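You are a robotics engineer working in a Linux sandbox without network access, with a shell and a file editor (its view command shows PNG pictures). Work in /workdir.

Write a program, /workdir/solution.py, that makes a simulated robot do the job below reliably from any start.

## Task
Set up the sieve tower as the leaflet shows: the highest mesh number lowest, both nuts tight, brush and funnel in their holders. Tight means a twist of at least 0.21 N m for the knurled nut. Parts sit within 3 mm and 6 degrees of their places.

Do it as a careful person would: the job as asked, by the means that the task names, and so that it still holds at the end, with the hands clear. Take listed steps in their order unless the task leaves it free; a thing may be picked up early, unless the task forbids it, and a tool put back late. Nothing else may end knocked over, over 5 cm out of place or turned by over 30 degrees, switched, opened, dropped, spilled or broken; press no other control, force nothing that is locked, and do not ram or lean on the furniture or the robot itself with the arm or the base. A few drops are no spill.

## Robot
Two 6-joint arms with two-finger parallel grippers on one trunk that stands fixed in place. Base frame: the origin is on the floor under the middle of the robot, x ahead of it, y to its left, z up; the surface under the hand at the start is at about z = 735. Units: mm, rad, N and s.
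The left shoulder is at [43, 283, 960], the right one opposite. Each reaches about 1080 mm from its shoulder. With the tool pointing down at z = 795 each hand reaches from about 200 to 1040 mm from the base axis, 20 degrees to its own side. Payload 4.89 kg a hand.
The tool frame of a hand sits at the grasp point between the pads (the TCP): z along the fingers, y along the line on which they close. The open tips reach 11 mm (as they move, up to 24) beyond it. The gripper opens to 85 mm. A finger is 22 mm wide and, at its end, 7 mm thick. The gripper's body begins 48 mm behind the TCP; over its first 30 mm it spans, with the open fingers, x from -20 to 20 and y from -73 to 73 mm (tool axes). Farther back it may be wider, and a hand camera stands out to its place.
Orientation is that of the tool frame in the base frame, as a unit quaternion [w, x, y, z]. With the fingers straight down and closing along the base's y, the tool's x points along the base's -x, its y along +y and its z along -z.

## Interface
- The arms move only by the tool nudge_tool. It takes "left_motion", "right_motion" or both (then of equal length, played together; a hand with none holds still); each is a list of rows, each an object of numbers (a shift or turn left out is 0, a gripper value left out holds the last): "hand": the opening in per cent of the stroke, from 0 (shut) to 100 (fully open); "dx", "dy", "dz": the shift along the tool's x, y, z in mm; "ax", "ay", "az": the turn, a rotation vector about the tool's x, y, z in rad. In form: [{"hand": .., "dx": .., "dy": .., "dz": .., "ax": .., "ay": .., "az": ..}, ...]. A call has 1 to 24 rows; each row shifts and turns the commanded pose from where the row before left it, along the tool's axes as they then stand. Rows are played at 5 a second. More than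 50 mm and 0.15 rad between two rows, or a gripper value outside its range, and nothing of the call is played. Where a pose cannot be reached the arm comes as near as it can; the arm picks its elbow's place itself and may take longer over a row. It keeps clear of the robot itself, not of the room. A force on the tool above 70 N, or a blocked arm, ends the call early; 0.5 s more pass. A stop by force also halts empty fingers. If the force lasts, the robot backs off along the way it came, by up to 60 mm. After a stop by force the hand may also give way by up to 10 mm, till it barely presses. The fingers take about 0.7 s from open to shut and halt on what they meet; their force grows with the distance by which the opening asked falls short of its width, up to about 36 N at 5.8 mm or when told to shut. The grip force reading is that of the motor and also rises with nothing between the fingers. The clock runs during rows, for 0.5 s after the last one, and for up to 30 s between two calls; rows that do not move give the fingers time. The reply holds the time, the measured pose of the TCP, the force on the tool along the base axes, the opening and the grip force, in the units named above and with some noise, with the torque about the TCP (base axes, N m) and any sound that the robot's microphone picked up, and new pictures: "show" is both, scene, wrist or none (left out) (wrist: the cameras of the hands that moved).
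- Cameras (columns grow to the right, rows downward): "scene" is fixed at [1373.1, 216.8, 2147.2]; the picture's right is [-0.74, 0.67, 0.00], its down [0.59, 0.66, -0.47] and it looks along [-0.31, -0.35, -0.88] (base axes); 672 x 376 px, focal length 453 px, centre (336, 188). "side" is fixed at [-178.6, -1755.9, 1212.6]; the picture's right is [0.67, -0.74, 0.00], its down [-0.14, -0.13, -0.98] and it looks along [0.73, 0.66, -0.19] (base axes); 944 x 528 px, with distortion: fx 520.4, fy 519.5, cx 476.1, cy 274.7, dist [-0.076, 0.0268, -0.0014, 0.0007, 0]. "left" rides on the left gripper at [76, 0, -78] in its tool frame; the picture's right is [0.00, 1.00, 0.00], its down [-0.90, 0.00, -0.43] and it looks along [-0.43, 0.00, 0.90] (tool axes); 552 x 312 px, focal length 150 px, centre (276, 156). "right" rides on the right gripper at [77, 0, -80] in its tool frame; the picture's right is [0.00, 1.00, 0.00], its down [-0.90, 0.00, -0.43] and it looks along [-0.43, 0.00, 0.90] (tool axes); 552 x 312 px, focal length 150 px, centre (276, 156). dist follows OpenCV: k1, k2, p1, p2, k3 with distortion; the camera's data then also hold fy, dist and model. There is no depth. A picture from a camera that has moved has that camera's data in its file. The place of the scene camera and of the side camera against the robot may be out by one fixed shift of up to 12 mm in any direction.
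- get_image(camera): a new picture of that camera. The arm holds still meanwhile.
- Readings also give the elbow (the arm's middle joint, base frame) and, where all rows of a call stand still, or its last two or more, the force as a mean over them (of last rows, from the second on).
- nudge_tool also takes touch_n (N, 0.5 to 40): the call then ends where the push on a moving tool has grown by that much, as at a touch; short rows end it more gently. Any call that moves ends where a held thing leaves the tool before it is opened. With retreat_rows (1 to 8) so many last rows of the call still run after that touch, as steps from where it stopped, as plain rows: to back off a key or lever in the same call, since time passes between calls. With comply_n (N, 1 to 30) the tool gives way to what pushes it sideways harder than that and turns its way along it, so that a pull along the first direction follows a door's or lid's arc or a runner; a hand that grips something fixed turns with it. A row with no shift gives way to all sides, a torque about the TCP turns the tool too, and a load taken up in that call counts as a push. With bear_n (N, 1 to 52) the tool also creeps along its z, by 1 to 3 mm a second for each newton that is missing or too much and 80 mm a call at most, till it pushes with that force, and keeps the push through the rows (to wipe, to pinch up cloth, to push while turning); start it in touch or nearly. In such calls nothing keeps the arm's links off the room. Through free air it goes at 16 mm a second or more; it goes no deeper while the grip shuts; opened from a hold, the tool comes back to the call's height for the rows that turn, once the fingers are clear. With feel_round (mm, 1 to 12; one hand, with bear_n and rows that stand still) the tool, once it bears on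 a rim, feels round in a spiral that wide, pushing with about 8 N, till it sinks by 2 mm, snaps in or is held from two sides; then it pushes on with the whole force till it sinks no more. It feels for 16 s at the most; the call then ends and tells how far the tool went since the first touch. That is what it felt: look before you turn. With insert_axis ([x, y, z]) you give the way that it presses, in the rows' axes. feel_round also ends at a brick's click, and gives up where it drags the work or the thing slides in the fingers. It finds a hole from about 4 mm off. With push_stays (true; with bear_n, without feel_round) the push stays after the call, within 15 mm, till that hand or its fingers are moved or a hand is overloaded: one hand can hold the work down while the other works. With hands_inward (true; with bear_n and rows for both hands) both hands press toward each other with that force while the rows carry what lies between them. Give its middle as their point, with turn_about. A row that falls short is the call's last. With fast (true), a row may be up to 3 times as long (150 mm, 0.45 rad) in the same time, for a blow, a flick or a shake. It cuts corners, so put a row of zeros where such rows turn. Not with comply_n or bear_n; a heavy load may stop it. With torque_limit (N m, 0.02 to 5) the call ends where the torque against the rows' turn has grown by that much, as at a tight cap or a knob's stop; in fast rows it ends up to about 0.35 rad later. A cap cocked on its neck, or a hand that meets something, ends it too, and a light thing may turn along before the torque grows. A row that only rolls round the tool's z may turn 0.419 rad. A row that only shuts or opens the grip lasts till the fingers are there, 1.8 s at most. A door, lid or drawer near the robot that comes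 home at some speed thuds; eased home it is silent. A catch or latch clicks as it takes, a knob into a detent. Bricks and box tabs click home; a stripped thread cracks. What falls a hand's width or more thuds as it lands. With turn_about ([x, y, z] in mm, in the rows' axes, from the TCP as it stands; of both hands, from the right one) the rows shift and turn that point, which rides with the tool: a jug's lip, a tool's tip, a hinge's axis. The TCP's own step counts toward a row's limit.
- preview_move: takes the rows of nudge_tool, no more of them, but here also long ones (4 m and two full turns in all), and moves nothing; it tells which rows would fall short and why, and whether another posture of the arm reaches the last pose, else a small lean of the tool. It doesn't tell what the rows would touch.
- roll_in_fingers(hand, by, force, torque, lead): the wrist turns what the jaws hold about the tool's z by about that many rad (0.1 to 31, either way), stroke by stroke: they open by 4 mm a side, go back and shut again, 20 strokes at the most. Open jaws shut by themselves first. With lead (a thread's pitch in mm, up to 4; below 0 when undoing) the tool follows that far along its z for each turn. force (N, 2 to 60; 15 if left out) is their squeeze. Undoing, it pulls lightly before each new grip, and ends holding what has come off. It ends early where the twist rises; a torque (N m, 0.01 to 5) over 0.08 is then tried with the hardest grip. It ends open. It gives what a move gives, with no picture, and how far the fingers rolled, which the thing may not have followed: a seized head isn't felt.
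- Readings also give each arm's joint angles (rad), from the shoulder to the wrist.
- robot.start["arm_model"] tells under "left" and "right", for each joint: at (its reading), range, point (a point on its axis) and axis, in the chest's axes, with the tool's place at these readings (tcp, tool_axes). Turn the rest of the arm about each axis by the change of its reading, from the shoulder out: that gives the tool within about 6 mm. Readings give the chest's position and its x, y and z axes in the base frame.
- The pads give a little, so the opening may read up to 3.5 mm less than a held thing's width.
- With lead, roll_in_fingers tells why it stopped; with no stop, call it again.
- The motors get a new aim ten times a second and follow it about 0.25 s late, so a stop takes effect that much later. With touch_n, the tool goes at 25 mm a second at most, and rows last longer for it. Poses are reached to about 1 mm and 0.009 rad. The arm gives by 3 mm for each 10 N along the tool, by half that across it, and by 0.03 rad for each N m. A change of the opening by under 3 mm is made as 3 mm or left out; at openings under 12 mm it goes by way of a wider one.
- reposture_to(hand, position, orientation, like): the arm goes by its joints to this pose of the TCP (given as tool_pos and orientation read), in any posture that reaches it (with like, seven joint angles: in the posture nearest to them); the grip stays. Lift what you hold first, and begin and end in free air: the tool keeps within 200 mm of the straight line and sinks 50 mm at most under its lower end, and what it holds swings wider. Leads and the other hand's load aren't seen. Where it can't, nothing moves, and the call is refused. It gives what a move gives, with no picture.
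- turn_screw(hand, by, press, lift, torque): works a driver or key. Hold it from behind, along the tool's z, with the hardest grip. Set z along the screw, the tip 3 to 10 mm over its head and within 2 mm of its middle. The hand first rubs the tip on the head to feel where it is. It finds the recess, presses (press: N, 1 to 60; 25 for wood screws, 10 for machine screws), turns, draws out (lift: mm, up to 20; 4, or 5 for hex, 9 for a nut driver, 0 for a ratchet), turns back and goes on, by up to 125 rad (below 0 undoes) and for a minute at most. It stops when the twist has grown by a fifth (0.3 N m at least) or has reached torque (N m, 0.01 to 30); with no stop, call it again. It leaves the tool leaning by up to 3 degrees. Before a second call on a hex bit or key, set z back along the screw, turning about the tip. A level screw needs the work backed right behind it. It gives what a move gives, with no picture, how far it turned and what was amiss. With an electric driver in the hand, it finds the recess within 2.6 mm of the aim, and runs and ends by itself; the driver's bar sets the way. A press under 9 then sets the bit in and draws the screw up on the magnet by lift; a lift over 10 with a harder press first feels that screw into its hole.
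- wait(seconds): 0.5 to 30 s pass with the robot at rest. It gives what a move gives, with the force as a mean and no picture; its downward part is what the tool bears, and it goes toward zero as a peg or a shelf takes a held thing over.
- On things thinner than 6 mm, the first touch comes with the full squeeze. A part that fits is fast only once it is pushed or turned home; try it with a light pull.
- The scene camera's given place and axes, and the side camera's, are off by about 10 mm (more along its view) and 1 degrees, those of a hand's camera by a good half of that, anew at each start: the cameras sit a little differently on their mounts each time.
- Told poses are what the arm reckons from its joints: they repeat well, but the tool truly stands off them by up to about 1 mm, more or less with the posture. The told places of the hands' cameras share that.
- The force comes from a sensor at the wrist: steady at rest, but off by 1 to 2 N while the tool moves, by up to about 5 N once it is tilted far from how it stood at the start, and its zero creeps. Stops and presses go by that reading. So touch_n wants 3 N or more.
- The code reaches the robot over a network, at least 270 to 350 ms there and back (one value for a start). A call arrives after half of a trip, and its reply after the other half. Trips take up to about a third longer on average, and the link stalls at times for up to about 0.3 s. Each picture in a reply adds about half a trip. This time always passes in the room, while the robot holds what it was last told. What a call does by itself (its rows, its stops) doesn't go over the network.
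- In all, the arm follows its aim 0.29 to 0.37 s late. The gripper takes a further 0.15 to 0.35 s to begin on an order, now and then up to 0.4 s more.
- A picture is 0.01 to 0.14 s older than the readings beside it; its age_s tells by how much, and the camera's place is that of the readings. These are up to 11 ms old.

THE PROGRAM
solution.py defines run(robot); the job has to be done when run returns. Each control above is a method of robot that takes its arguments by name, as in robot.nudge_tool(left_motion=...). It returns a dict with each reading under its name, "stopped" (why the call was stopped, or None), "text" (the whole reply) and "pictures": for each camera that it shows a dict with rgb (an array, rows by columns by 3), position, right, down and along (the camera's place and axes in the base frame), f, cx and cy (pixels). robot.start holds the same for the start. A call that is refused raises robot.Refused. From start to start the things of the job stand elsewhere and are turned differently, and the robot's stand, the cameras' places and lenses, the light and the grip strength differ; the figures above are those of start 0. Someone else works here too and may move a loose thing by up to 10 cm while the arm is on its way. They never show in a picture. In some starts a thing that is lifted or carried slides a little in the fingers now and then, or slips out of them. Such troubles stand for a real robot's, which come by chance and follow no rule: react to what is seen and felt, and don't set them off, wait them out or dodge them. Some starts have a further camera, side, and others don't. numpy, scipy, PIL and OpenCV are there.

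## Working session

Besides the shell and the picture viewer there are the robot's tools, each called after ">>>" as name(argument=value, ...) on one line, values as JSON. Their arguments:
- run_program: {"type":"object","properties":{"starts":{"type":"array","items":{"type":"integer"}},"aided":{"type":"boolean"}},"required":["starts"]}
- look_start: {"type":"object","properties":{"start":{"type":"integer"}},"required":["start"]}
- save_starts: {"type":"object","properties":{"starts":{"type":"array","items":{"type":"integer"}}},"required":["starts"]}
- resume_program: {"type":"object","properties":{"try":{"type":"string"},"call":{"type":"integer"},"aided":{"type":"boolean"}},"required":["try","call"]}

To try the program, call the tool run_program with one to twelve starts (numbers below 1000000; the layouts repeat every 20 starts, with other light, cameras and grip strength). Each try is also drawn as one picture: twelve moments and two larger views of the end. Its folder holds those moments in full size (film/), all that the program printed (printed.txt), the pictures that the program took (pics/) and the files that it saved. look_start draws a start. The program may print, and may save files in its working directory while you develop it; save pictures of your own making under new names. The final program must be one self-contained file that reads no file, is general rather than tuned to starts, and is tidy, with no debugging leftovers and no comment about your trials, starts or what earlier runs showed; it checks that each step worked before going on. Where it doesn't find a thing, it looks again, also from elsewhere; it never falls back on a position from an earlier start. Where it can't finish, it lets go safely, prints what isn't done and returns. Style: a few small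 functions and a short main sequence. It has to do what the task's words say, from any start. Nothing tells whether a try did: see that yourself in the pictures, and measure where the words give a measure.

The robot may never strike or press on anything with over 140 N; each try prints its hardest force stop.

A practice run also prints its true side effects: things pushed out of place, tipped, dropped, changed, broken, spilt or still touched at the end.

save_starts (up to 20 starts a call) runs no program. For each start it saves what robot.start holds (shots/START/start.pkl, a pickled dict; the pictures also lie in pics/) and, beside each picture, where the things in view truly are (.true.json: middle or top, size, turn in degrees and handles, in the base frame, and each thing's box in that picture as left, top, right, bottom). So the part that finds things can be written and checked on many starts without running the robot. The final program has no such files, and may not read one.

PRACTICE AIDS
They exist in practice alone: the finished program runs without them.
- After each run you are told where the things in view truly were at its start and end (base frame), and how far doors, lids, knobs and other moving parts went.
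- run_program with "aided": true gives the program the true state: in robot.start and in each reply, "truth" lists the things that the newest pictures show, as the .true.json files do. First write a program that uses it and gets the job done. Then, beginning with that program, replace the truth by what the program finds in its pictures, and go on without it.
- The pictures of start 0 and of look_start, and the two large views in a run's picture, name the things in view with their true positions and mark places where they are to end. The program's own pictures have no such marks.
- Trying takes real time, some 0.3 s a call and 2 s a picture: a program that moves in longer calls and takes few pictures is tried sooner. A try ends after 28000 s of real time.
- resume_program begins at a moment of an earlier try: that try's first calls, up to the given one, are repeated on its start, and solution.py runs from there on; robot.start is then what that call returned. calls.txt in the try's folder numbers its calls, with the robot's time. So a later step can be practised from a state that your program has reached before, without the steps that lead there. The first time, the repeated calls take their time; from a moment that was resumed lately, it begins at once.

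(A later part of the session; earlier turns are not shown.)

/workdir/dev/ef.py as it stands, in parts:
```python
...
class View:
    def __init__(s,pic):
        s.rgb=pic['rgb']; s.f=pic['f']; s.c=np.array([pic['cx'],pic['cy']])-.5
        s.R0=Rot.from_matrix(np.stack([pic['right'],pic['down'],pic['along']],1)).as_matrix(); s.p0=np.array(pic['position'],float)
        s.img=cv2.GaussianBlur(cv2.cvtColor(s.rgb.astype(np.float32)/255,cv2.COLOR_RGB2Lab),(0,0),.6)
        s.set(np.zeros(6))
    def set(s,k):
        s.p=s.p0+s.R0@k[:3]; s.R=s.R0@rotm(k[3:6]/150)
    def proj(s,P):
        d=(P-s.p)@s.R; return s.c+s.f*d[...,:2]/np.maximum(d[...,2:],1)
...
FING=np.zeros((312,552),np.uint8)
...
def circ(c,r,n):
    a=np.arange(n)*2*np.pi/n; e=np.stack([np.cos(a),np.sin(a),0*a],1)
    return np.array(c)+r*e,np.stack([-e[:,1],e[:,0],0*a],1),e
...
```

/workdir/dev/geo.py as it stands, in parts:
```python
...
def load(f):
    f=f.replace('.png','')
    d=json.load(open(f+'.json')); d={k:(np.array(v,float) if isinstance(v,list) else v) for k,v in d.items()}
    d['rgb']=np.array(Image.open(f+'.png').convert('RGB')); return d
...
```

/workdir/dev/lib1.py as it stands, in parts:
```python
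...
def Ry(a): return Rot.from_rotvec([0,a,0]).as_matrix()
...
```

View /workdir/v/a.png

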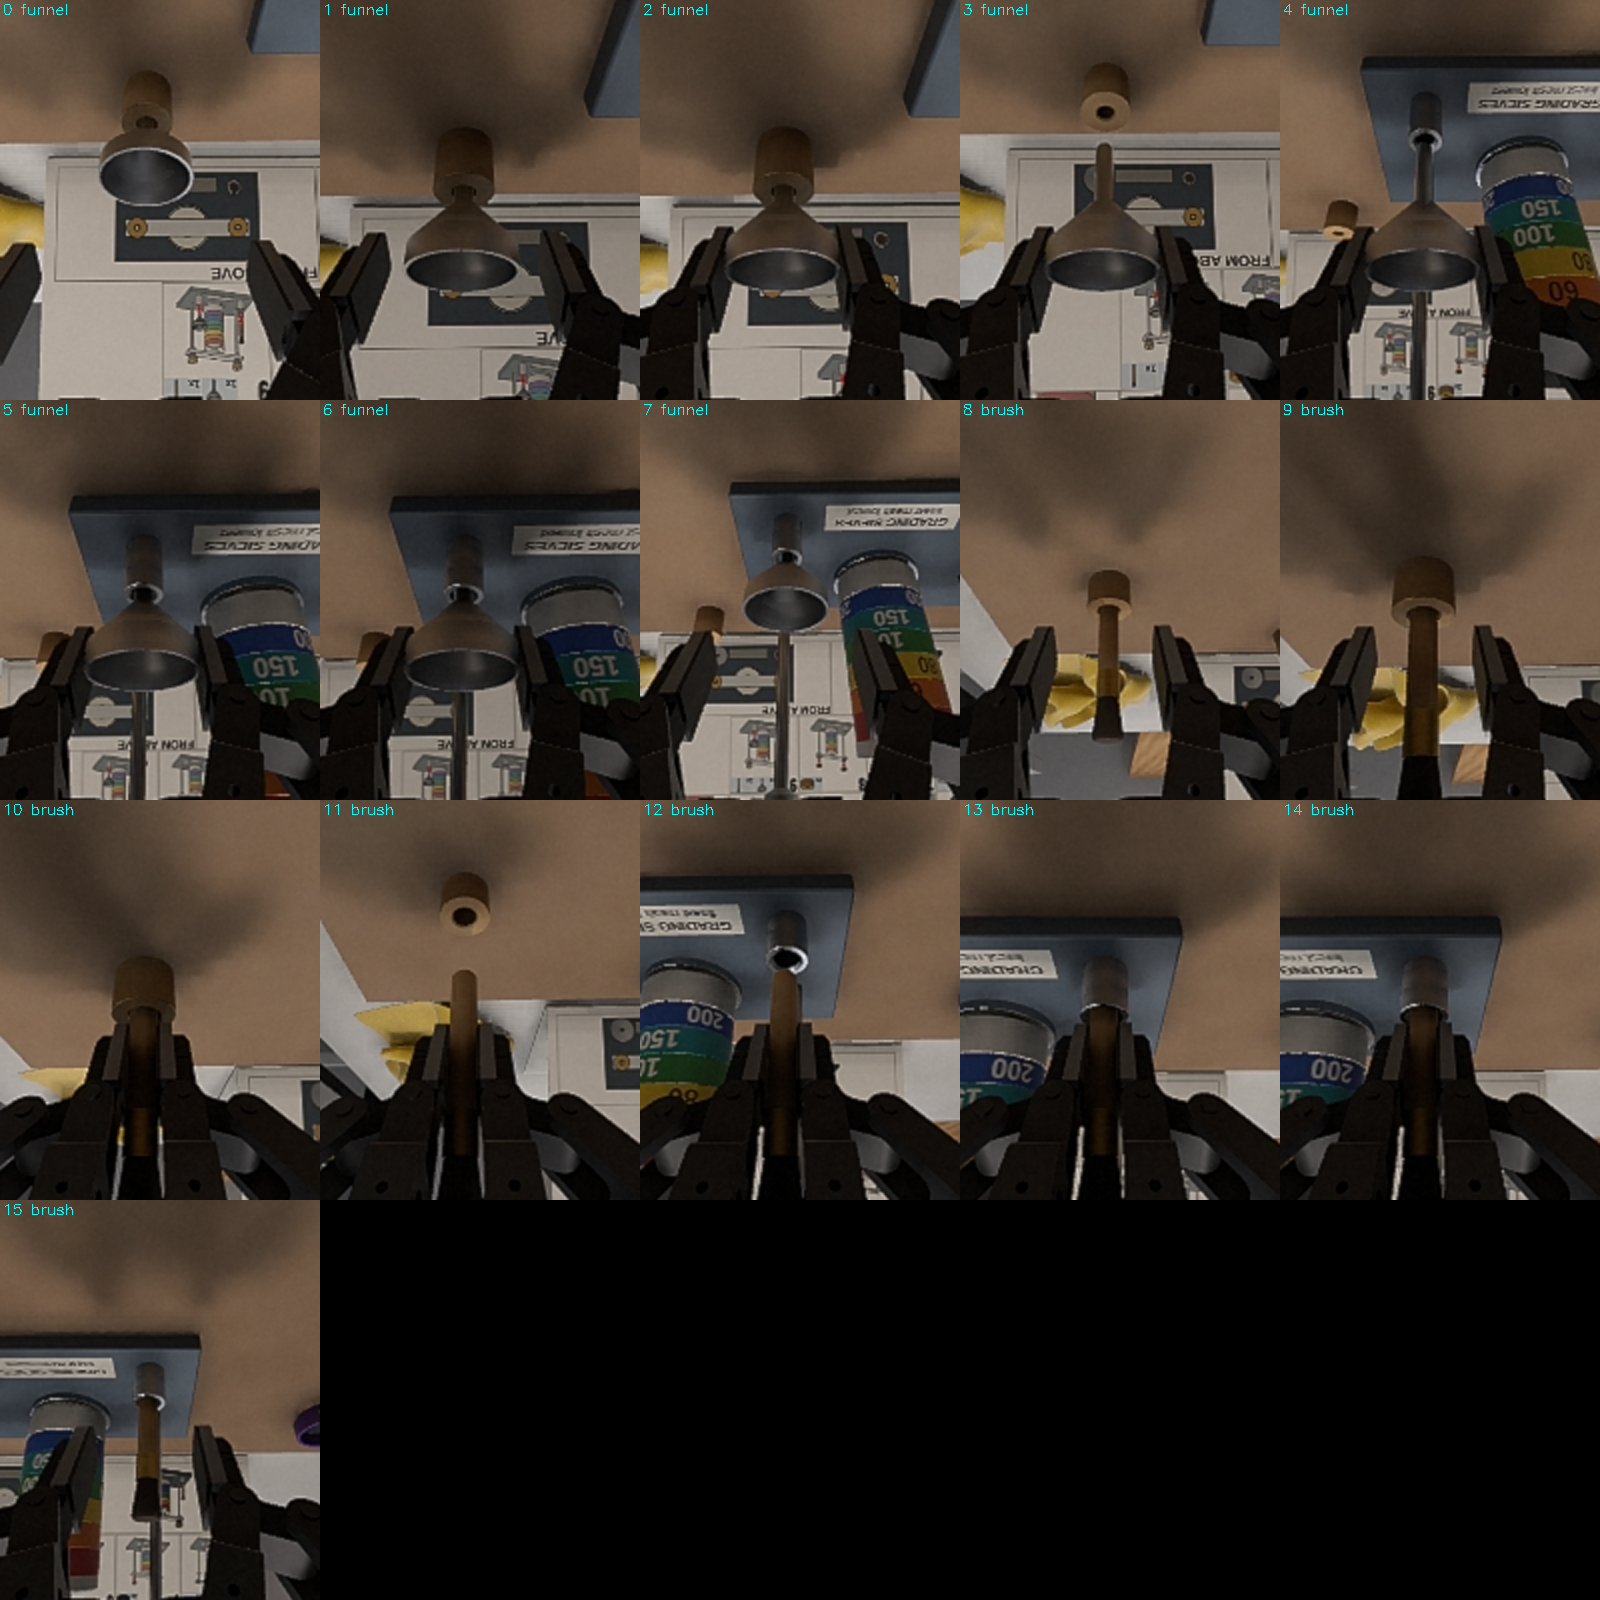

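```bash
cd /workdir; python - <<'EOF'
import pickle
L=pickle.load(open('runs/014_start4/log.pkl','rb'))
for i,l in enumerate(L):
    T=l['truth']; T=T['things'] if isinstance(T,dict) else T
    print(i,l['p'],l['w'],[(t['name'][:4],t['centre'],t['tilt']) for t in T if t['name'] in('sieve lid','catch pan','orange sieve','yellow sieve')])
EOF
```

```text
0 [ 603.7 -102.4  859.4] 85.1 [('catc', [526.0, 47.0, 776.0], 0), ('yell', [529.0, 46.0, 838.0], 0), ('oran', [529.0, 46.0, 853.0], 0), ('siev', [529.0, 45.0, 885.0], 0)]
1 [ 603.7 -101.9  814.8] 64.4 [('catc', [526.0, 47.0, 776.0], 0), ('yell', [529.0, 46.0, 838.0], 0), ('oran', [529.0, 46.0, 853.0], 0), ('siev', [529.0, 45.0, 885.0], 0)]
2 [ 603.7 -101.9  815.2] 43.7 [('catc', [526.0, 47.0, 776.0], 0), ('yell', [529.0, 46.0, 838.0], 0), ('oran', [529.0, 46.0, 853.0], 0), ('siev', [529.0, 45.0, 885.0], 0)]
3 [ 602.7 -102.1  870. ] 43.7 [('catc', [526.0, 47.0, 776.0], 0), ('yell', [529.0, 46.0, 838.0], 0), ('oran', [529.0, 46.0, 853.0], 0), ('siev', [529.0, 45.0, 885.0], 0)]
4 [470.5 -18.  865.4] 43.7 [('catc', [525.0, 48.0, 778.0], 5), ('yell', [533.0, 50.0, 839.0], 5), ('oran', [534.0, 50.0, 854.0], 5), ('siev', [538.0, 51.0, 885.0], 5)]
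5 [470.9 -17.3 831. ] 43.7 [('catc', [525.0, 48.0, 778.0], 5), ('yell', [533.0, 50.0, 839.0], 5), ('oran', [534.0, 50.0, 854.0], 5), ('siev', [538.0, 51.0, 885.0], 5)]
6 [470.1 -17.8 831.1] 43.7 [('catc', [525.0, 48.0, 778.0], 5), ('yell', [533.0, 50.0, 839.0], 5), ('oran', [534.0, 50.0, 854.0], 5), ('siev', [538.0, 51.0, 885.0], 5)]
7 [450.3 -17.9 870.4] 59.6 [('catc', [525.0, 48.0, 778.0], 5), ('yell', [533.0, 50.0, 839.0], 5), ('oran', [534.0, 50.0, 854.0], 5), ('siev', [538.0, 51.0, 885.0], 5)]
8 [ 480.8 -257.5  830.1] 42.3 [('catc', [525.0, 48.0, 778.0], 5), ('yell', [533.0, 50.0, 839.0], 5), ('oran', [534.0, 50.0, 854.0], 5), ('siev', [538.0, 51.0, 885.0], 5)]
9 [ 529.9 -257.4  797.3] 42.3 [('catc', [525.0, 48.0, 778.0], 5), ('yell', [533.0, 50.0, 839.0], 5), ('oran', [534.0, 50.0, 854.0], 5), ('siev', [538.0, 51.0, 885.0], 5)]
10 [ 529.7 -257.4  797.2] 12.0 [('catc', [525.0, 48.0, 778.0], 5), ('yell', [533.0, 50.0, 839.0], 5), ('oran', [534.0, 50.0, 854.0], 5), ('siev', [538.0, 51.0, 885.0], 5)]
11 [ 529.8 -256.4  860.1] 12.0 [('catc', [525.0, 48.0, 778.0], 5), ('yell', [533.0, 50.0, 839.0], 5), ('oran', [534.0, 50.0, 854.0], 5), ('siev', [538.0, 51.0, 885.0], 5)]
12 [469.7 113.3 848. ] 12.0 [('catc', [525.0, 48.0, 778.0], 5), ('yell', [533.0, 50.0, 839.0], 5), ('oran', [534.0, 50.0, 854.0], 5), ('siev', [538.0, 51.0, 885.0], 5)]
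13 [470.  114.3 816.1] 12.0 [('catc', [525.0, 48.0, 778.0], 5), ('yell', [533.0, 50.0, 839.0], 5), ('oran', [534.0, 50.0, 854.0], 5), ('siev', [538.0, 51.0, 885.0], 5)]
14 [470.2 114.2 816. ] 12.0 [('catc', [525.0, 48.0, 778.0], 5), ('yell', [533.0, 50.0, 839.0], 5), ('oran', [534.0, 50.0, 854.0], 5), ('siev', [538.0, 51.0, 885.0], 5)]
15 [420.3 114.3 855.8] 42.8 [('catc', [525.0, 48.0, 778.0], 5), ('yell', [533.0, 50.0, 839.0], 5), ('oran', [534.0, 50.0, 854.0], 5), ('siev', [538.0, 51.0, 885.0], 5)]
```

```bash
cd /workdir
python - <<'EOF'
import pickle,json,numpy as np
np.set_printoptions(precision=2,suppress=True,linewidth=170)
S=pickle.load(open('shots/4/start.pkl','rb'))
print([k for k in S]); 
for side in('left','right'):
    m=S['arm_model'][side]; print(side,type(m)); print(m)
for s in range(20):
    S=pickle.load(open(f'shots/{s}/start.pkl','rb'))
    T={}
    for c in S['pictures']:
        for t in json.load(open(f'shots/{s}/pics/000_{c}.true.json'))['things']: T[t['name'],tuple(t['centre'])]=t
    b=[t for t in T.values() if t['name']=='sieve brush'][0]['centre']; B=np.array([b[0]-4,b[1]+304.6])
    print(s,B,'dL %.0f dR %.0f'%(np.linalg.norm(B-[60,420]),np.linalg.norm(B+[0,70]-[60,-420])),S['left_tool_pos'],S['right_tool_pos'],S['chest position'] if 'chest position' in S else '',list(S['pictures']), max(np.linalg.norm(np.array(t['centre'][:2])-[60,420*np.sign(t['centre'][1]-B[1])]) for t in T.values()).round())
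EOF
```

```text
['stopped', 'text', 'clock', 'left_tool_pos', 'left_orientation', 'left_ft_force', 'left_moment', 'left_gripper_width', 'left_finger_force', 'left_joint angles', 'left_elbow', 'right_tool_pos', 'right_orientation', 'right_ft_force', 'right_moment', 'right_gripper_width', 'right_finger_force', 'right_joint angles', 'right_elbow', 'chest position', 'chest axes', 'pictures', 'arm_model']
left <class 'dict'>
{'at': [-0.08029, 0.2419, 0.0, 1.67237, 1.9141, 1.57045, -0.08046], 'range': [[-2.96706, 2.96706], [-1.65806, 1.95477], [0.0, 0.0], [0.03491, 2.86234], [-1.15192, 4.76475], [-2.96706, 2.96706], [-3.05433, 3.05433]], 'point': [[60.0, 420.0, 0.0], [71.1, 282.4, 0.0], [71.1, 282.4, 0.0], [162.1, 421.2, 412.6], [530.0, 450.8, 280.5], [540.2, 324.2, 280.5], [639.8, 332.1, 180.5]], 'axis': [[0.0, 0.0, -1.0], [-0.0801, 0.9968, 0.0], [0.0, 0.0, 0.0], [-0.0801, 0.9968, 0.0], [0.0801, -0.9968, 0.0], [0.9968, 0.0801, -0.0003], [0.0003, 0.0004, 1.0]], 'slides': [False, False, False, False, False, False, False], 'tcp': [639.8, 332.1, 38.5], 'tool_axes': [[-1.0, 0.0003, 0.0003], [0.0003, 1.0, -0.0004], [-0.0003, -0.0004, -1.0]]}
right <class 'dict'>
{'at': [0.03456, 0.3255, 0.0, 1.53048, 1.85738, 1.57097, 0.03508], 'range': [[-2.96706, 2.96706], [-1.65806, 1.95477], [0.0, 0.0], [0.03491, 2.86234], [-1.15192, 4.76475], [-2.96706, 2.96706], [-3.05433, 3.05433]], 'point': [[60.0, -420.0, 0.0], [55.2, -282.1, 0.0], [55.2, -282.1, 0.0], [195.6, -408.3, 402.7], [571.5, -395.3, 292.4], [567.1, -268.4, 292.4], [667.2, -265.0, 192.6]], 'axis': [[0.0, 0.0, 1.0], [-0.0345, 0.9994, 0.0], [0.0, 0.0, 0.0], [-0.0345, 0.9994, 0.0], [0.0345, -0.9994, 0.0], [-0.9994, -0.0345, -0.0015], [0.0015, -0.0001, -1.0]], 'slides': [False, False, False, False, False, False, False], 'tcp': [667.4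, -265.0, 50.5], 'tool_axes': [[-1.0, 0.0006, -0.0015], [0.0006, 1.0, 0.0], [0.0015, -0.0001, -1.0]]}
0 [726.   47.6] dL 763 dR 856 [639.5, 213.9, 1052.1] [665.4, -219.9, 999.5] [-0.1, -0.0, 960.1] ['scene', 'right', 'left', 'side'] 808.0
1 [726.   47.6] dL 763 dR 856 [538.8, 155.0, 1091.3] [650.6, -275.2, 1060.4] [-0.2, 0.0, 960.2] ['scene', 'right', 'left', 'side'] 808.0
2 [476.   47.6] dL 558 dR 680 [535.3, 166.4, 1054.8] [596.6, -234.8, 1082.4] [-0.1, 0.1, 960.0] ['scene', 'right', 'left', 'side'] 587.0
3 [576.  147.6] dL 583 dR 820 [494.2, 371.5, 1100.8] [605.6, -52.6, 1005.5] [0.1, -0.1, 960.0] ['scene', 'right', 'left', 'side'] 708.0
4 [526.   47.6] dL 597 dR 711 [639.7, 332.1, 998.4] [667.3, -265.0, 1010.5] [-0.0, 0.0, 960.1] ['scene', 'right', 'left', 'side'] 629.0
5 [526.   47.6] dL 597 dR 711 [535.4, 165.7, 1079.4] [608.6, -348.1, 1073.4] [0.2, -0.2, 960.0] ['scene', 'right', 'left', 'side'] 556.0
6 [526.   97.6] dL 567 dR 750 [570.2, 398.5, 1005.3] [548.7, -114.8, 1036.9] [-0.1, 0.1, 960.2] ['scene', 'right', 'left', 'side'] 656.0
7 [476.   97.6] dL 526 dR 720 [559.4, 394.7, 1024.4] [540.3, -147.8, 1095.9] [-0.0, 0.1, 959.8] ['scene', 'right', 'left', 'side'] 528.0
8 [626.  147.6] dL 628 dR 853 [616.4, 433.8, 1021.9] [539.3, -151.8, 1059.7] [0.0, 0.1, 960.0] ['scene', 'right', 'left', 'side'] 767.0
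9 [626.   47.6] dL 678 dR 781 [695.3, 303.2, 1029.9] [569.9, -298.8, 1039.8] [0.0, 0.1, 959.8] ['scene', 'right', 'left', 'side'] 661.0
10 [576.   47.6] dL 636 dR 745 [686.7, 278.0, 1005.5] [631.9, -309.3, 1084.8] [0.1, 0.0, 959.9] ['scene', 'right', 'left', 'side'] 673.0
11 [826.   47.6] dL 852 dR 936 [635.4, 246.2, 1054.9] [575.3, -280.6, 1101.8] [0.0, -0.1, 960.0] ['scene', 'right', 'left', 'side'] 901.0
12 [726.   47.6] dL 763 dR 856 [538.8, 155.0, 1092.4] [601.9, -351.0, 1001.0] [0.1, -0.1, 960.1] ['scene', 'right', 'left', 'side'] 808.0
13 [526.   97.6] dL 567 dR 750 [600.6, 286.8, 1095.8] [648.6, -150.6, 1043.0] [0.0, -0.0, 960.0] ['scene', 'right', 'left', 'side'] 656.0
14 [526.   47.6] dL 597 dR 711 [630.0, 252.8, 1061.6] [534.8, -167.5, 1087.5] [0.1, -0.1, 960.1] ['scene', 'right', 'left', 'side'] 598.0
15 [526.   47.6] dL 597 dR 711 [512.9, 225.7, 1015.9] [658.5, -283.8, 1003.6] [0.0, 0.1, 960.1] ['scene', 'right', 'left', 'side'] 629.0
16 [526.   47.6] dL 597 dR 711 [649.7, 246.6, 1096.5] [585.4, -266.9, 1102.2] [-0.0, -0.1, 960.0] ['scene', 'right', 'left', 'side'] 577.0
17 [526.   47.6] dL 597 dR 711 [543.6, 137.3, 1023.2] [705.8, -352.2, 1007.6] [0.1, 0.2, 959.9] ['scene', 'right', 'left', 'side'] 629.0
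18 [626.  147.6] dL 628 dR 853 [659.0, 428.6, 1002.4] [548.6, -115.2, 1051.6] [-0.1, -0.1, 959.8] ['scene', 'right', 'left', 'side'] 767.0
19 [626.   47.6] dL 678 dR 781 [580.3, 156.4, 1000.0] [577.5, -336.7, 1005.3] [0.1, -0.0, 960.0] ['scene', 'right', 'left', 'side'] 717.0
```

```bash
cd /workdir; export OMP_NUM_THREADS=1; sed -n '/^def run/,$p' runs/006_start0/solution.py; cat > dev/colors.py <<'EOF'
import sys; sys.path.insert(0,'dev')
from ef import *
import matplotlib
EOF
python dev/colors.py 2>&1 | tail -1
cat > dev/colors.py <<'EOF'
import sys; sys.path.insert(0,'dev')
from ef import *
cal=pickle.load(open('data/cal.pkl','rb'))
def samp(v,P,img):
    uv=v.proj(P); ui=np.round(uv).astype(int); ok=(ui[:,0]>2)&(ui[:,0]<549)&(ui[:,1]>2)&(ui[:,1]<309); ok[ok]&=FING[ui[ok,1],ui[ok,0]]==0
    return cv2.remap(img,uv[None].astype(np.float32),None,cv2.INTER_LINEAR)[0][ok]
def lch(c):
    l=cv2.cvtColor(np.clip(c,0,1).astype(np.float32)[None],cv2.COLOR_RGB2HSV)[0]; return l
out={}
for s in (0,7,11,13,14,16):
    D=pickle.load(open(f'data/a{s}.pkl','rb'))
    for h in('left','right'):
        x=cal[s,h]; V=[(l,View(l['pic'])) for l in D['log'] if l['side']==h]
        for l,v in V: v.set(x[:6])
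        G=np.array([(a+x[6],b+x[7],747) for a in range(-190,110,15) for b in range(-390,390,15)],float)
        T=np.array([(a+x[6],b+x[7],735) for a in (-235,-225,-215,130,140) for b in range(-390,390,15)],float)
        bd=np.median(np.concatenate([samp(v,G,v.rgb.astype(np.float32)) for l,v in V if l['tag']=='base']),0)
        tb=np.median(np.concatenate([samp(v,T,v.rgb.astype(np.float32)) for l,v in V if l['tag']=='base']),0)
        print(s,h,bd,tb,bd/tb,[np.median(samp(v,G,v.rgb.astype(np.float32)),0)[1].round() for l,v in V[:12]])
        gain=np.array([140,108,82])/bd/255
        for t in D['truth']:
            if t['tilt']: continue
            c=np.array(t['centre'],float); n=t['name']; S=[]
            for l,v in V:
                if l['tag']=='survey' and (c[1]>x[7])==(h=='left'):
                    r=t['size'][0]/2
                    if n.endswith(('sieve','pan')):
                        P,_,e=circ(c+[0,0,3],29.5,48); P=P[((v.p-P)*e).sum(1)>30]; P=np.concatenate([P,circ([c[0],c[1],t['foot_top_z'][1]],28,48)[0]])
                    elif n.endswith(('nut','buffer','lid')): P=circ([c[0],c[1],t['foot_top_z'][1]],r*.68,24)[0]
                    else: continue
                    S.append(samp(v,P,v.rgb.astype(np.float32)*gain.astype(np.float32)))
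            if S: out.setdefault(n,[]).append(lch(np.concatenate(S)))
        out.setdefault('board',[]).append(lch(np.concatenate([samp(v,G,v.rgb.astype(np.float32)*gain.astype(np.float32)) for l,v in V if l['tag']=='survey'])))
        out.setdefault('table',[]).append(lch(np.concatenate([samp(v,T,v.rgb.astype(np.float32)*gain.astype(np.float32)) for l,v in V if l['tag']=='survey'])))
for n,L in out.items():
    print(n)
    for a in L[:6]:
        hh=(a[:,0]+40)%360-40; print('   H',np.percentile(hh,[25,50,75]).round(),'S',np.percentile(a[:,1],[25,50,75]).round(2),'V',np.percentile(a[:,2],[25,50,75]).round(2))
EOF
python dev/colors.py | sed 's/np.float32//g'
```

```text
def run(robot):
    L,R=Arm(robot,'left'),Arm(robot,'right')
    T=robot.start['truth']; T=T['things'] if isinstance(T,dict) else T
    B=np.array([t for t in T if t['name']=='sieve brush'][0]['centre'])+[4,303,0]; B[2]=0
    home={'left':np.array([500,480,1080.]),'right':np.array([500,-400,1080.])}
    for A in (L,R): A.go(home[A.side],DOWN)
    for A in (L,R):
        s=1 if A is L else -1
        for x in (480,800):
            A.go([x,s*200,1130],Ry(0.3)@DOWN); snap(A,'high')
        for d,yaw,tilt in [((0,0,990),0,0),((0,s*20,990),-s*1.5,0),((0,s*20,990),s*1.5,0),((-30,s*60,990),-s*.75,0.3),((-60,0,1120),0,0.2),((-130,0,990),0,-0.4),((-130,0,880),0,-0.4),((-130,s*100,880),-s*.6,-0.3),((-130,s*100,990),-s*.6,-0.3)]:
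            A.go(B+d,Rz(yaw)@Ry(tilt)@DOWN); e=A.err()
            if np.abs(e[0]).max()>3: print(d,e); A.sync()
            snap(A,'base')
        A.go(B+[-100,s*100,1000],DOWN)
        for y in (130,300):
            for x in (-160,0):
                A.go(B+[x,s*y,1000],Ry(0.2)@DOWN); A.sync(); snap(A,'survey')
        for t in T:
            c=np.array(t['centre'])
            if ('sieve' in t['name'][-5:] or 'pan' in t['name'])!=(A is L): continue
            if t['tilt']==0 and t['name'] in ('blue sieve','green sieve','teal sieve','purple sieve','red sieve'): continue
            A.go([A.p[0],A.p[1],985]); A.go([c[0],c[1],985],DOWN)
            near=abs(c[0]-B[0])<130 and abs(c[1]-B[1])<180
            z=985 if near else 875
            for yaw in (0.7,-0.7):
                A.go([c[0],c[1],z],Rz(yaw)@DOWN); A.sync(); snap(A,t['name'])
        A.go([A.p[0],A.p[1],1000]); A.go(home[A.side],DOWN)
    pickle.dump(dict(log=LOG,B=B,truth=T),open('log.pkl','wb'))
ModuleNotFoundError: No module named 'matplotlib'
0 left [140.938 117.76   95.701] [185.384 181.539 173.133] [0.76  0.649 0.553] [(132.0), (115.0), (121.0), (129.0), (107.0), (114.0), (115.0), (126.0), (108.0), (113.0), (121.0), (120.0)]
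0 right [140.5   118.188  95.688] [183.75  183.184 174.318] [0.765 0.645 0.549] [(147.0), (131.0), (120.0), (116.0), (113.0), (117.0), (116.0), (114.0), (121.0), (126.0), (123.0), (130.0)]
7 left [95.579 69.438 52.751] [132.419 114.755 101.984] [0.722 0.605 0.517] [(79.0), (68.0), (74.0), (77.0), (62.0), (62.0), (63.0), (72.0), (69.0), (71.0), (73.0), (74.0)]
7 right [110.059  87.383  71.   ] [147.265 139.572 133.422] [0.747 0.626 0.532] [(101.0), (87.0), (86.0), (83.0), (84.0), (91.0), (83.0), (95.0), (89.0), (94.0), (89.0), (91.0)]
11 left [133.    111.438  89.679] [180.691 178.445 168.438] [0.736 0.624 0.532] [(122.0), (114.0), (106.0), (115.0), (100.0), (112.0), (110.0), (117.0), (126.0), (101.0), (114.0), (119.0)]
11 right [141.781 118.27   96.278] [185.042 180.586 172.935] [0.766 0.655 0.557] [(134.0), (123.0), (120.0), (114.0), (116.0), (117.0), (117.0), (115.0), (115.0), (133.0), (129.0), (125.0)]
13 left [124.678  98.625  77.594] [170.029 160.574 149.627] [0.733 0.614 0.519] [(105.0), (103.0), (100.0), (102.0), (97.0), (82.0), (97.0), (99.0), (96.0), (101.0), (113.0), (106.0)]
13 right [143.104 114.727  89.28 ] [194.89  184.431 170.589] [0.734 0.622 0.523] [(122.0), (111.0), (112.0), (121.0), (107.0), (106.0), (106.0), (119.0), (125.0), (117.0), (124.0), (121.0)]
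14 left [116.84   89.812  71.188] [168.512 152.312 138.609] [0.693 0.59  0.514] [(115.0), (99.0), (90.0), (95.0), (85.0), (81.0), (85.0), (91.0), (96.0), (86.0), (94.0), (87.0)]
14 right [109.301  80.376  61.727] [153.09  135.125 120.965] [0.714 0.595 0.51 ] [(82.0), (82.0), (79.0), (73.0), (83.0), (85.0), (79.0), (82.0), (74.0), (81.0), (90.0), (80.0)]
16 left [110.572  89.773  72.52 ] [150.5   144.608 134.046] [0.735 0.621 0.541] [(105.0), (97.0), (92.0), (96.0), (87.0), (86.0), (96.0), (92.0), (90.0), (84.0), (86.0), (93.0)]
16 right [103.938  86.07   71.188] [135.719 134.176 129.963] [0.766 0.641 0.548] [(87.0), (97.0), (82.0), (85.0), (84.0), (84.0), (87.0), (87.0), (90.0), (89.0), (92.0), (95.0)]
catch pan
   H [29. 30. 30.] S [0.2  0.22 0.25] V [0.57 0.72 0.78]
   H [34. 35. 37.] S [0.15 0.17 0.2 ] V [0.59 0.76 0.89]
   H [29. 30. 31.] S [0.18 0.21 0.24] V [0.65 0.76 0.81]
   H [31. 32. 33.] S [0.19 0.2  0.24] V [0.54 0.67 0.74]
   H [31. 32. 33.] S [0.22 0.23 0.26] V [0.55 0.65 0.72]
   H [32. 33. 34.] S [0.2  0.21 0.24] V [0.61 0.82 0.95]
purple sieve
   H [-17. 292. 307.] S [0.22 0.25 0.29] V [0.28 0.32 0.36]
   H [-18.  13. 306.] S [0.21 0.26 0.31] V [0.3  0.35 0.47]
   H [ -7. 287. 297.] S [0.21 0.26 0.31] V [0.28 0.32 0.36]
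   H [-23. 288. 304.] S [0.22 0.26 0.3 ] V [0.24 0.29 0.32]
   H [-22.  -2.  19.] S [0.2  0.26 0.3 ] V [0.29 0.36 0.46]
   H [-25.  -6. 304.] S [0.2  0.26 0.29] V [0.32 0.39 0.47]
blue sieve
   H [ -7. 251. 268.] S [0.1  0.15 0.2 ] V [0.29 0.37 0.46]
   H [233. 237. 245.] S [0.17 0.25 0.36] V [0.28 0.35 0.4 ]
   H [232. 260. 292.] S [0.12 0.15 0.21] V [0.31 0.39 0.44]
   H [ 26. 241. 257.] S [0.16 0.21 0.28] V [0.24 0.32 0.37]
   H [232. 256. 275.] S [0.15 0.18 0.22] V [0.3  0.35 0.42]
   H [229. 238. 254.] S [0.11 0.15 0.23] V [0.34 0.45 0.52]
teal sieve
   H [ 75. 139. 161.] S [0.13 0.18 0.24] V [0.36 0.41 0.49]
   H [113. 148. 162.] S [0.14 0.21 0.28] V [0.29 0.37 0.42]
   H [ 65. 148. 161.] S [0.13 0.2  0.27] V [0.35 0.4  0.45]
   H [100. 140. 157.] S [0.12 0.17 0.24] V [0.31 0.38 0.44]
   H [ 76. 112. 141.] S [0.13 0.16 0.2 ] V [0.33 0.39 0.44]
   H [103. 139. 153.] S [0.14 0.2  0.25] V [0.36 0.43 0.49]
green sieve
   H [67. 78. 89.] S [0.28 0.34 0.37] V [0.29 0.33 0.37]
   H [74. 84. 89.] S [0.37 0.4  0.42] V [0.26 0.31 0.35]
   H [59. 74. 88.] S [0.26 0.35 0.4 ] V [0.28 0.39 0.46]
   H [79. 90. 97.] S [0.31 0.35 0.42] V [0.24 0.28 0.32]
   H [59. 70. 77.] S [0.33 0.38 0.42] V [0.3  0.35 0.41]
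   H [79. 88. 96.] S [0.34 0.37 0.4 ] V [0.32 0.36 0.41]
yellow sieve
   H [39. 40. 41.] S [0.55 0.61 0.67] V [0.5  0.58 0.65]
   H [40. 42. 43.] S [0.56 0.61 0.65] V [0.6  0.72 0.79]
   H [39. 40. 41.] S [0.53 0.58 0.65] V [0.48 0.55 0.67]
   H [38. 39. 41.] S [0.51 0.6  0.66] V [0.54 0.59 0.65]
   H [40. 41. 41.] S [0.55 0.6  0.68] V [0.54 0.65 0.75]
orange sieve
   H [20. 20. 21.] S [0.54 0.59 0.63] V [0.52 0.59 0.66]
   H [20. 21. 22.] S [0.58 0.63 0.69] V [0.47 0.63 0.75]
   H [20. 21. 22.] S [0.52 0.59 0.64] V [0.5  0.59 0.7 ]
   H [20. 21. 21.] S [0.56 0.62 0.7 ] V [0.39 0.51 0.6 ]
   H [19. 20. 21.] S [0.6  0.65 0.7 ] V [0.42 0.55 0.66]
   H [20. 21. 22.] S [0.54 0.62 0.68] V [0.47 0.65 0.77]
red sieve
   H [10. 13. 15.] S [0.45 0.52 0.57] V [0.52 0.56 0.61]
   H [ 9. 10. 13.] S [0.55 0.59 0.65] V [0.43 0.49 0.58]
   H [ 9. 12. 13.] S [0.48 0.56 0.6 ] V [0.51 0.57 0.62]
   H [ 9. 11. 13.] S [0.53 0.59 0.64] V [0.34 0.43 0.49]
   H [10. 11. 14.] S [0.55 0.6  0.64] V [0.45 0.53 0.58]
   H [10. 11. 13.] S [0.52 0.57 0.62] V [0.41 0.53 0.62]
board
   H [27. 28. 29.] S [0.38 0.44 0.45] V [0.48 0.58 0.63]
   H [27. 28. 29.] S [0.42 0.43 0.44] V [0.49 0.57 0.61]
   H [28. 28. 29.] S [0.39 0.45 0.46] V [0.47 0.61 0.69]
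   H [27. 28. 29.] S [0.41 0.44 0.45] V [0.5  0.6  0.65]
   H [28. 28. 29.] S [0.39 0.44 0.45] V [0.43 0.57 0.62]
   H [27. 28. 29.] S [0.41 0.43 0.44] V [0.5  0.57 0.62]
table
   H [30. 31. 32.] S [0.18 0.19 0.19] V [0.67 0.76 0.83]
   H [31. 32. 32.] S [0.17 0.17 0.18] V [0.7  0.75 0.79]
   H [34. 35. 36.] S [0.16 0.17 0.18] V [0.7  0.8  0.86]
   H [32. 33. 34.] S [0.15 0.16 0.17] V [0.7  0.77 0.82]
   H [31. 31. 32.] S [0.17 0.18 0.18] V [0.69 0.75 0.81]
   H [29. 30. 31.] S [0.17 0.18 0.18] V [0.72 0.76 0.8 ]
sieve lid
   H [31. 32. 33.] S [0.17 0.18 0.18] V [0.79 0.84 0.86]
   H [36. 36. 38.] S [0.16 0.17 0.17] V [0.94 0.97 1.  ]
   H [30. 30. 31.] S [0.16 0.17 0.18] V [0.81 0.85 0.88]
   H [31. 32. 32.] S [0.16 0.17 0.17] V [0.8  0.87 0.91]
rubber buffer
   H [26. 27. 29.] S [0.21 0.23 0.27] V [0.21 0.23 0.23]
   H [26. 28. 30.] S [0.17 0.19 0.24] V [0.19 0.21 0.22]
   H [23. 26. 28.] S [0.18 0.21 0.26] V [0.21 0.22 0.23]
   H [22. 24. 26.] S [0.2  0.26 0.29] V [0.19 0.22 0.23]
   H [25. 26. 27.] S [0.31 0.33 0.36] V [0.21 0.22 0.25]
   H [24. 25. 26.] S [0.31 0.35 0.38] V [0.22 0.24 0.28]
knurled nut
   H [34. 37. 38.] S [0.58 0.62 0.63] V [0.53 0.71 0.8 ]
   H [37. 38. 39.] S [0.61 0.65 0.66] V [0.71 0.76 0.85]
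   H [38. 39. 40.] S [0.63 0.64 0.65] V [0.78 0.94 1.  ]
   H [36. 37. 37.] S [0.6  0.62 0.63] V [0.54 0.61 0.76]
   H [36. 37. 38.] S [0.58 0.61 0.64] V [0.49 0.55 0.66]
   H [37. 39. 46.] S [0.54 0.62 0.64] V [0.57 0.76 0.94]
```

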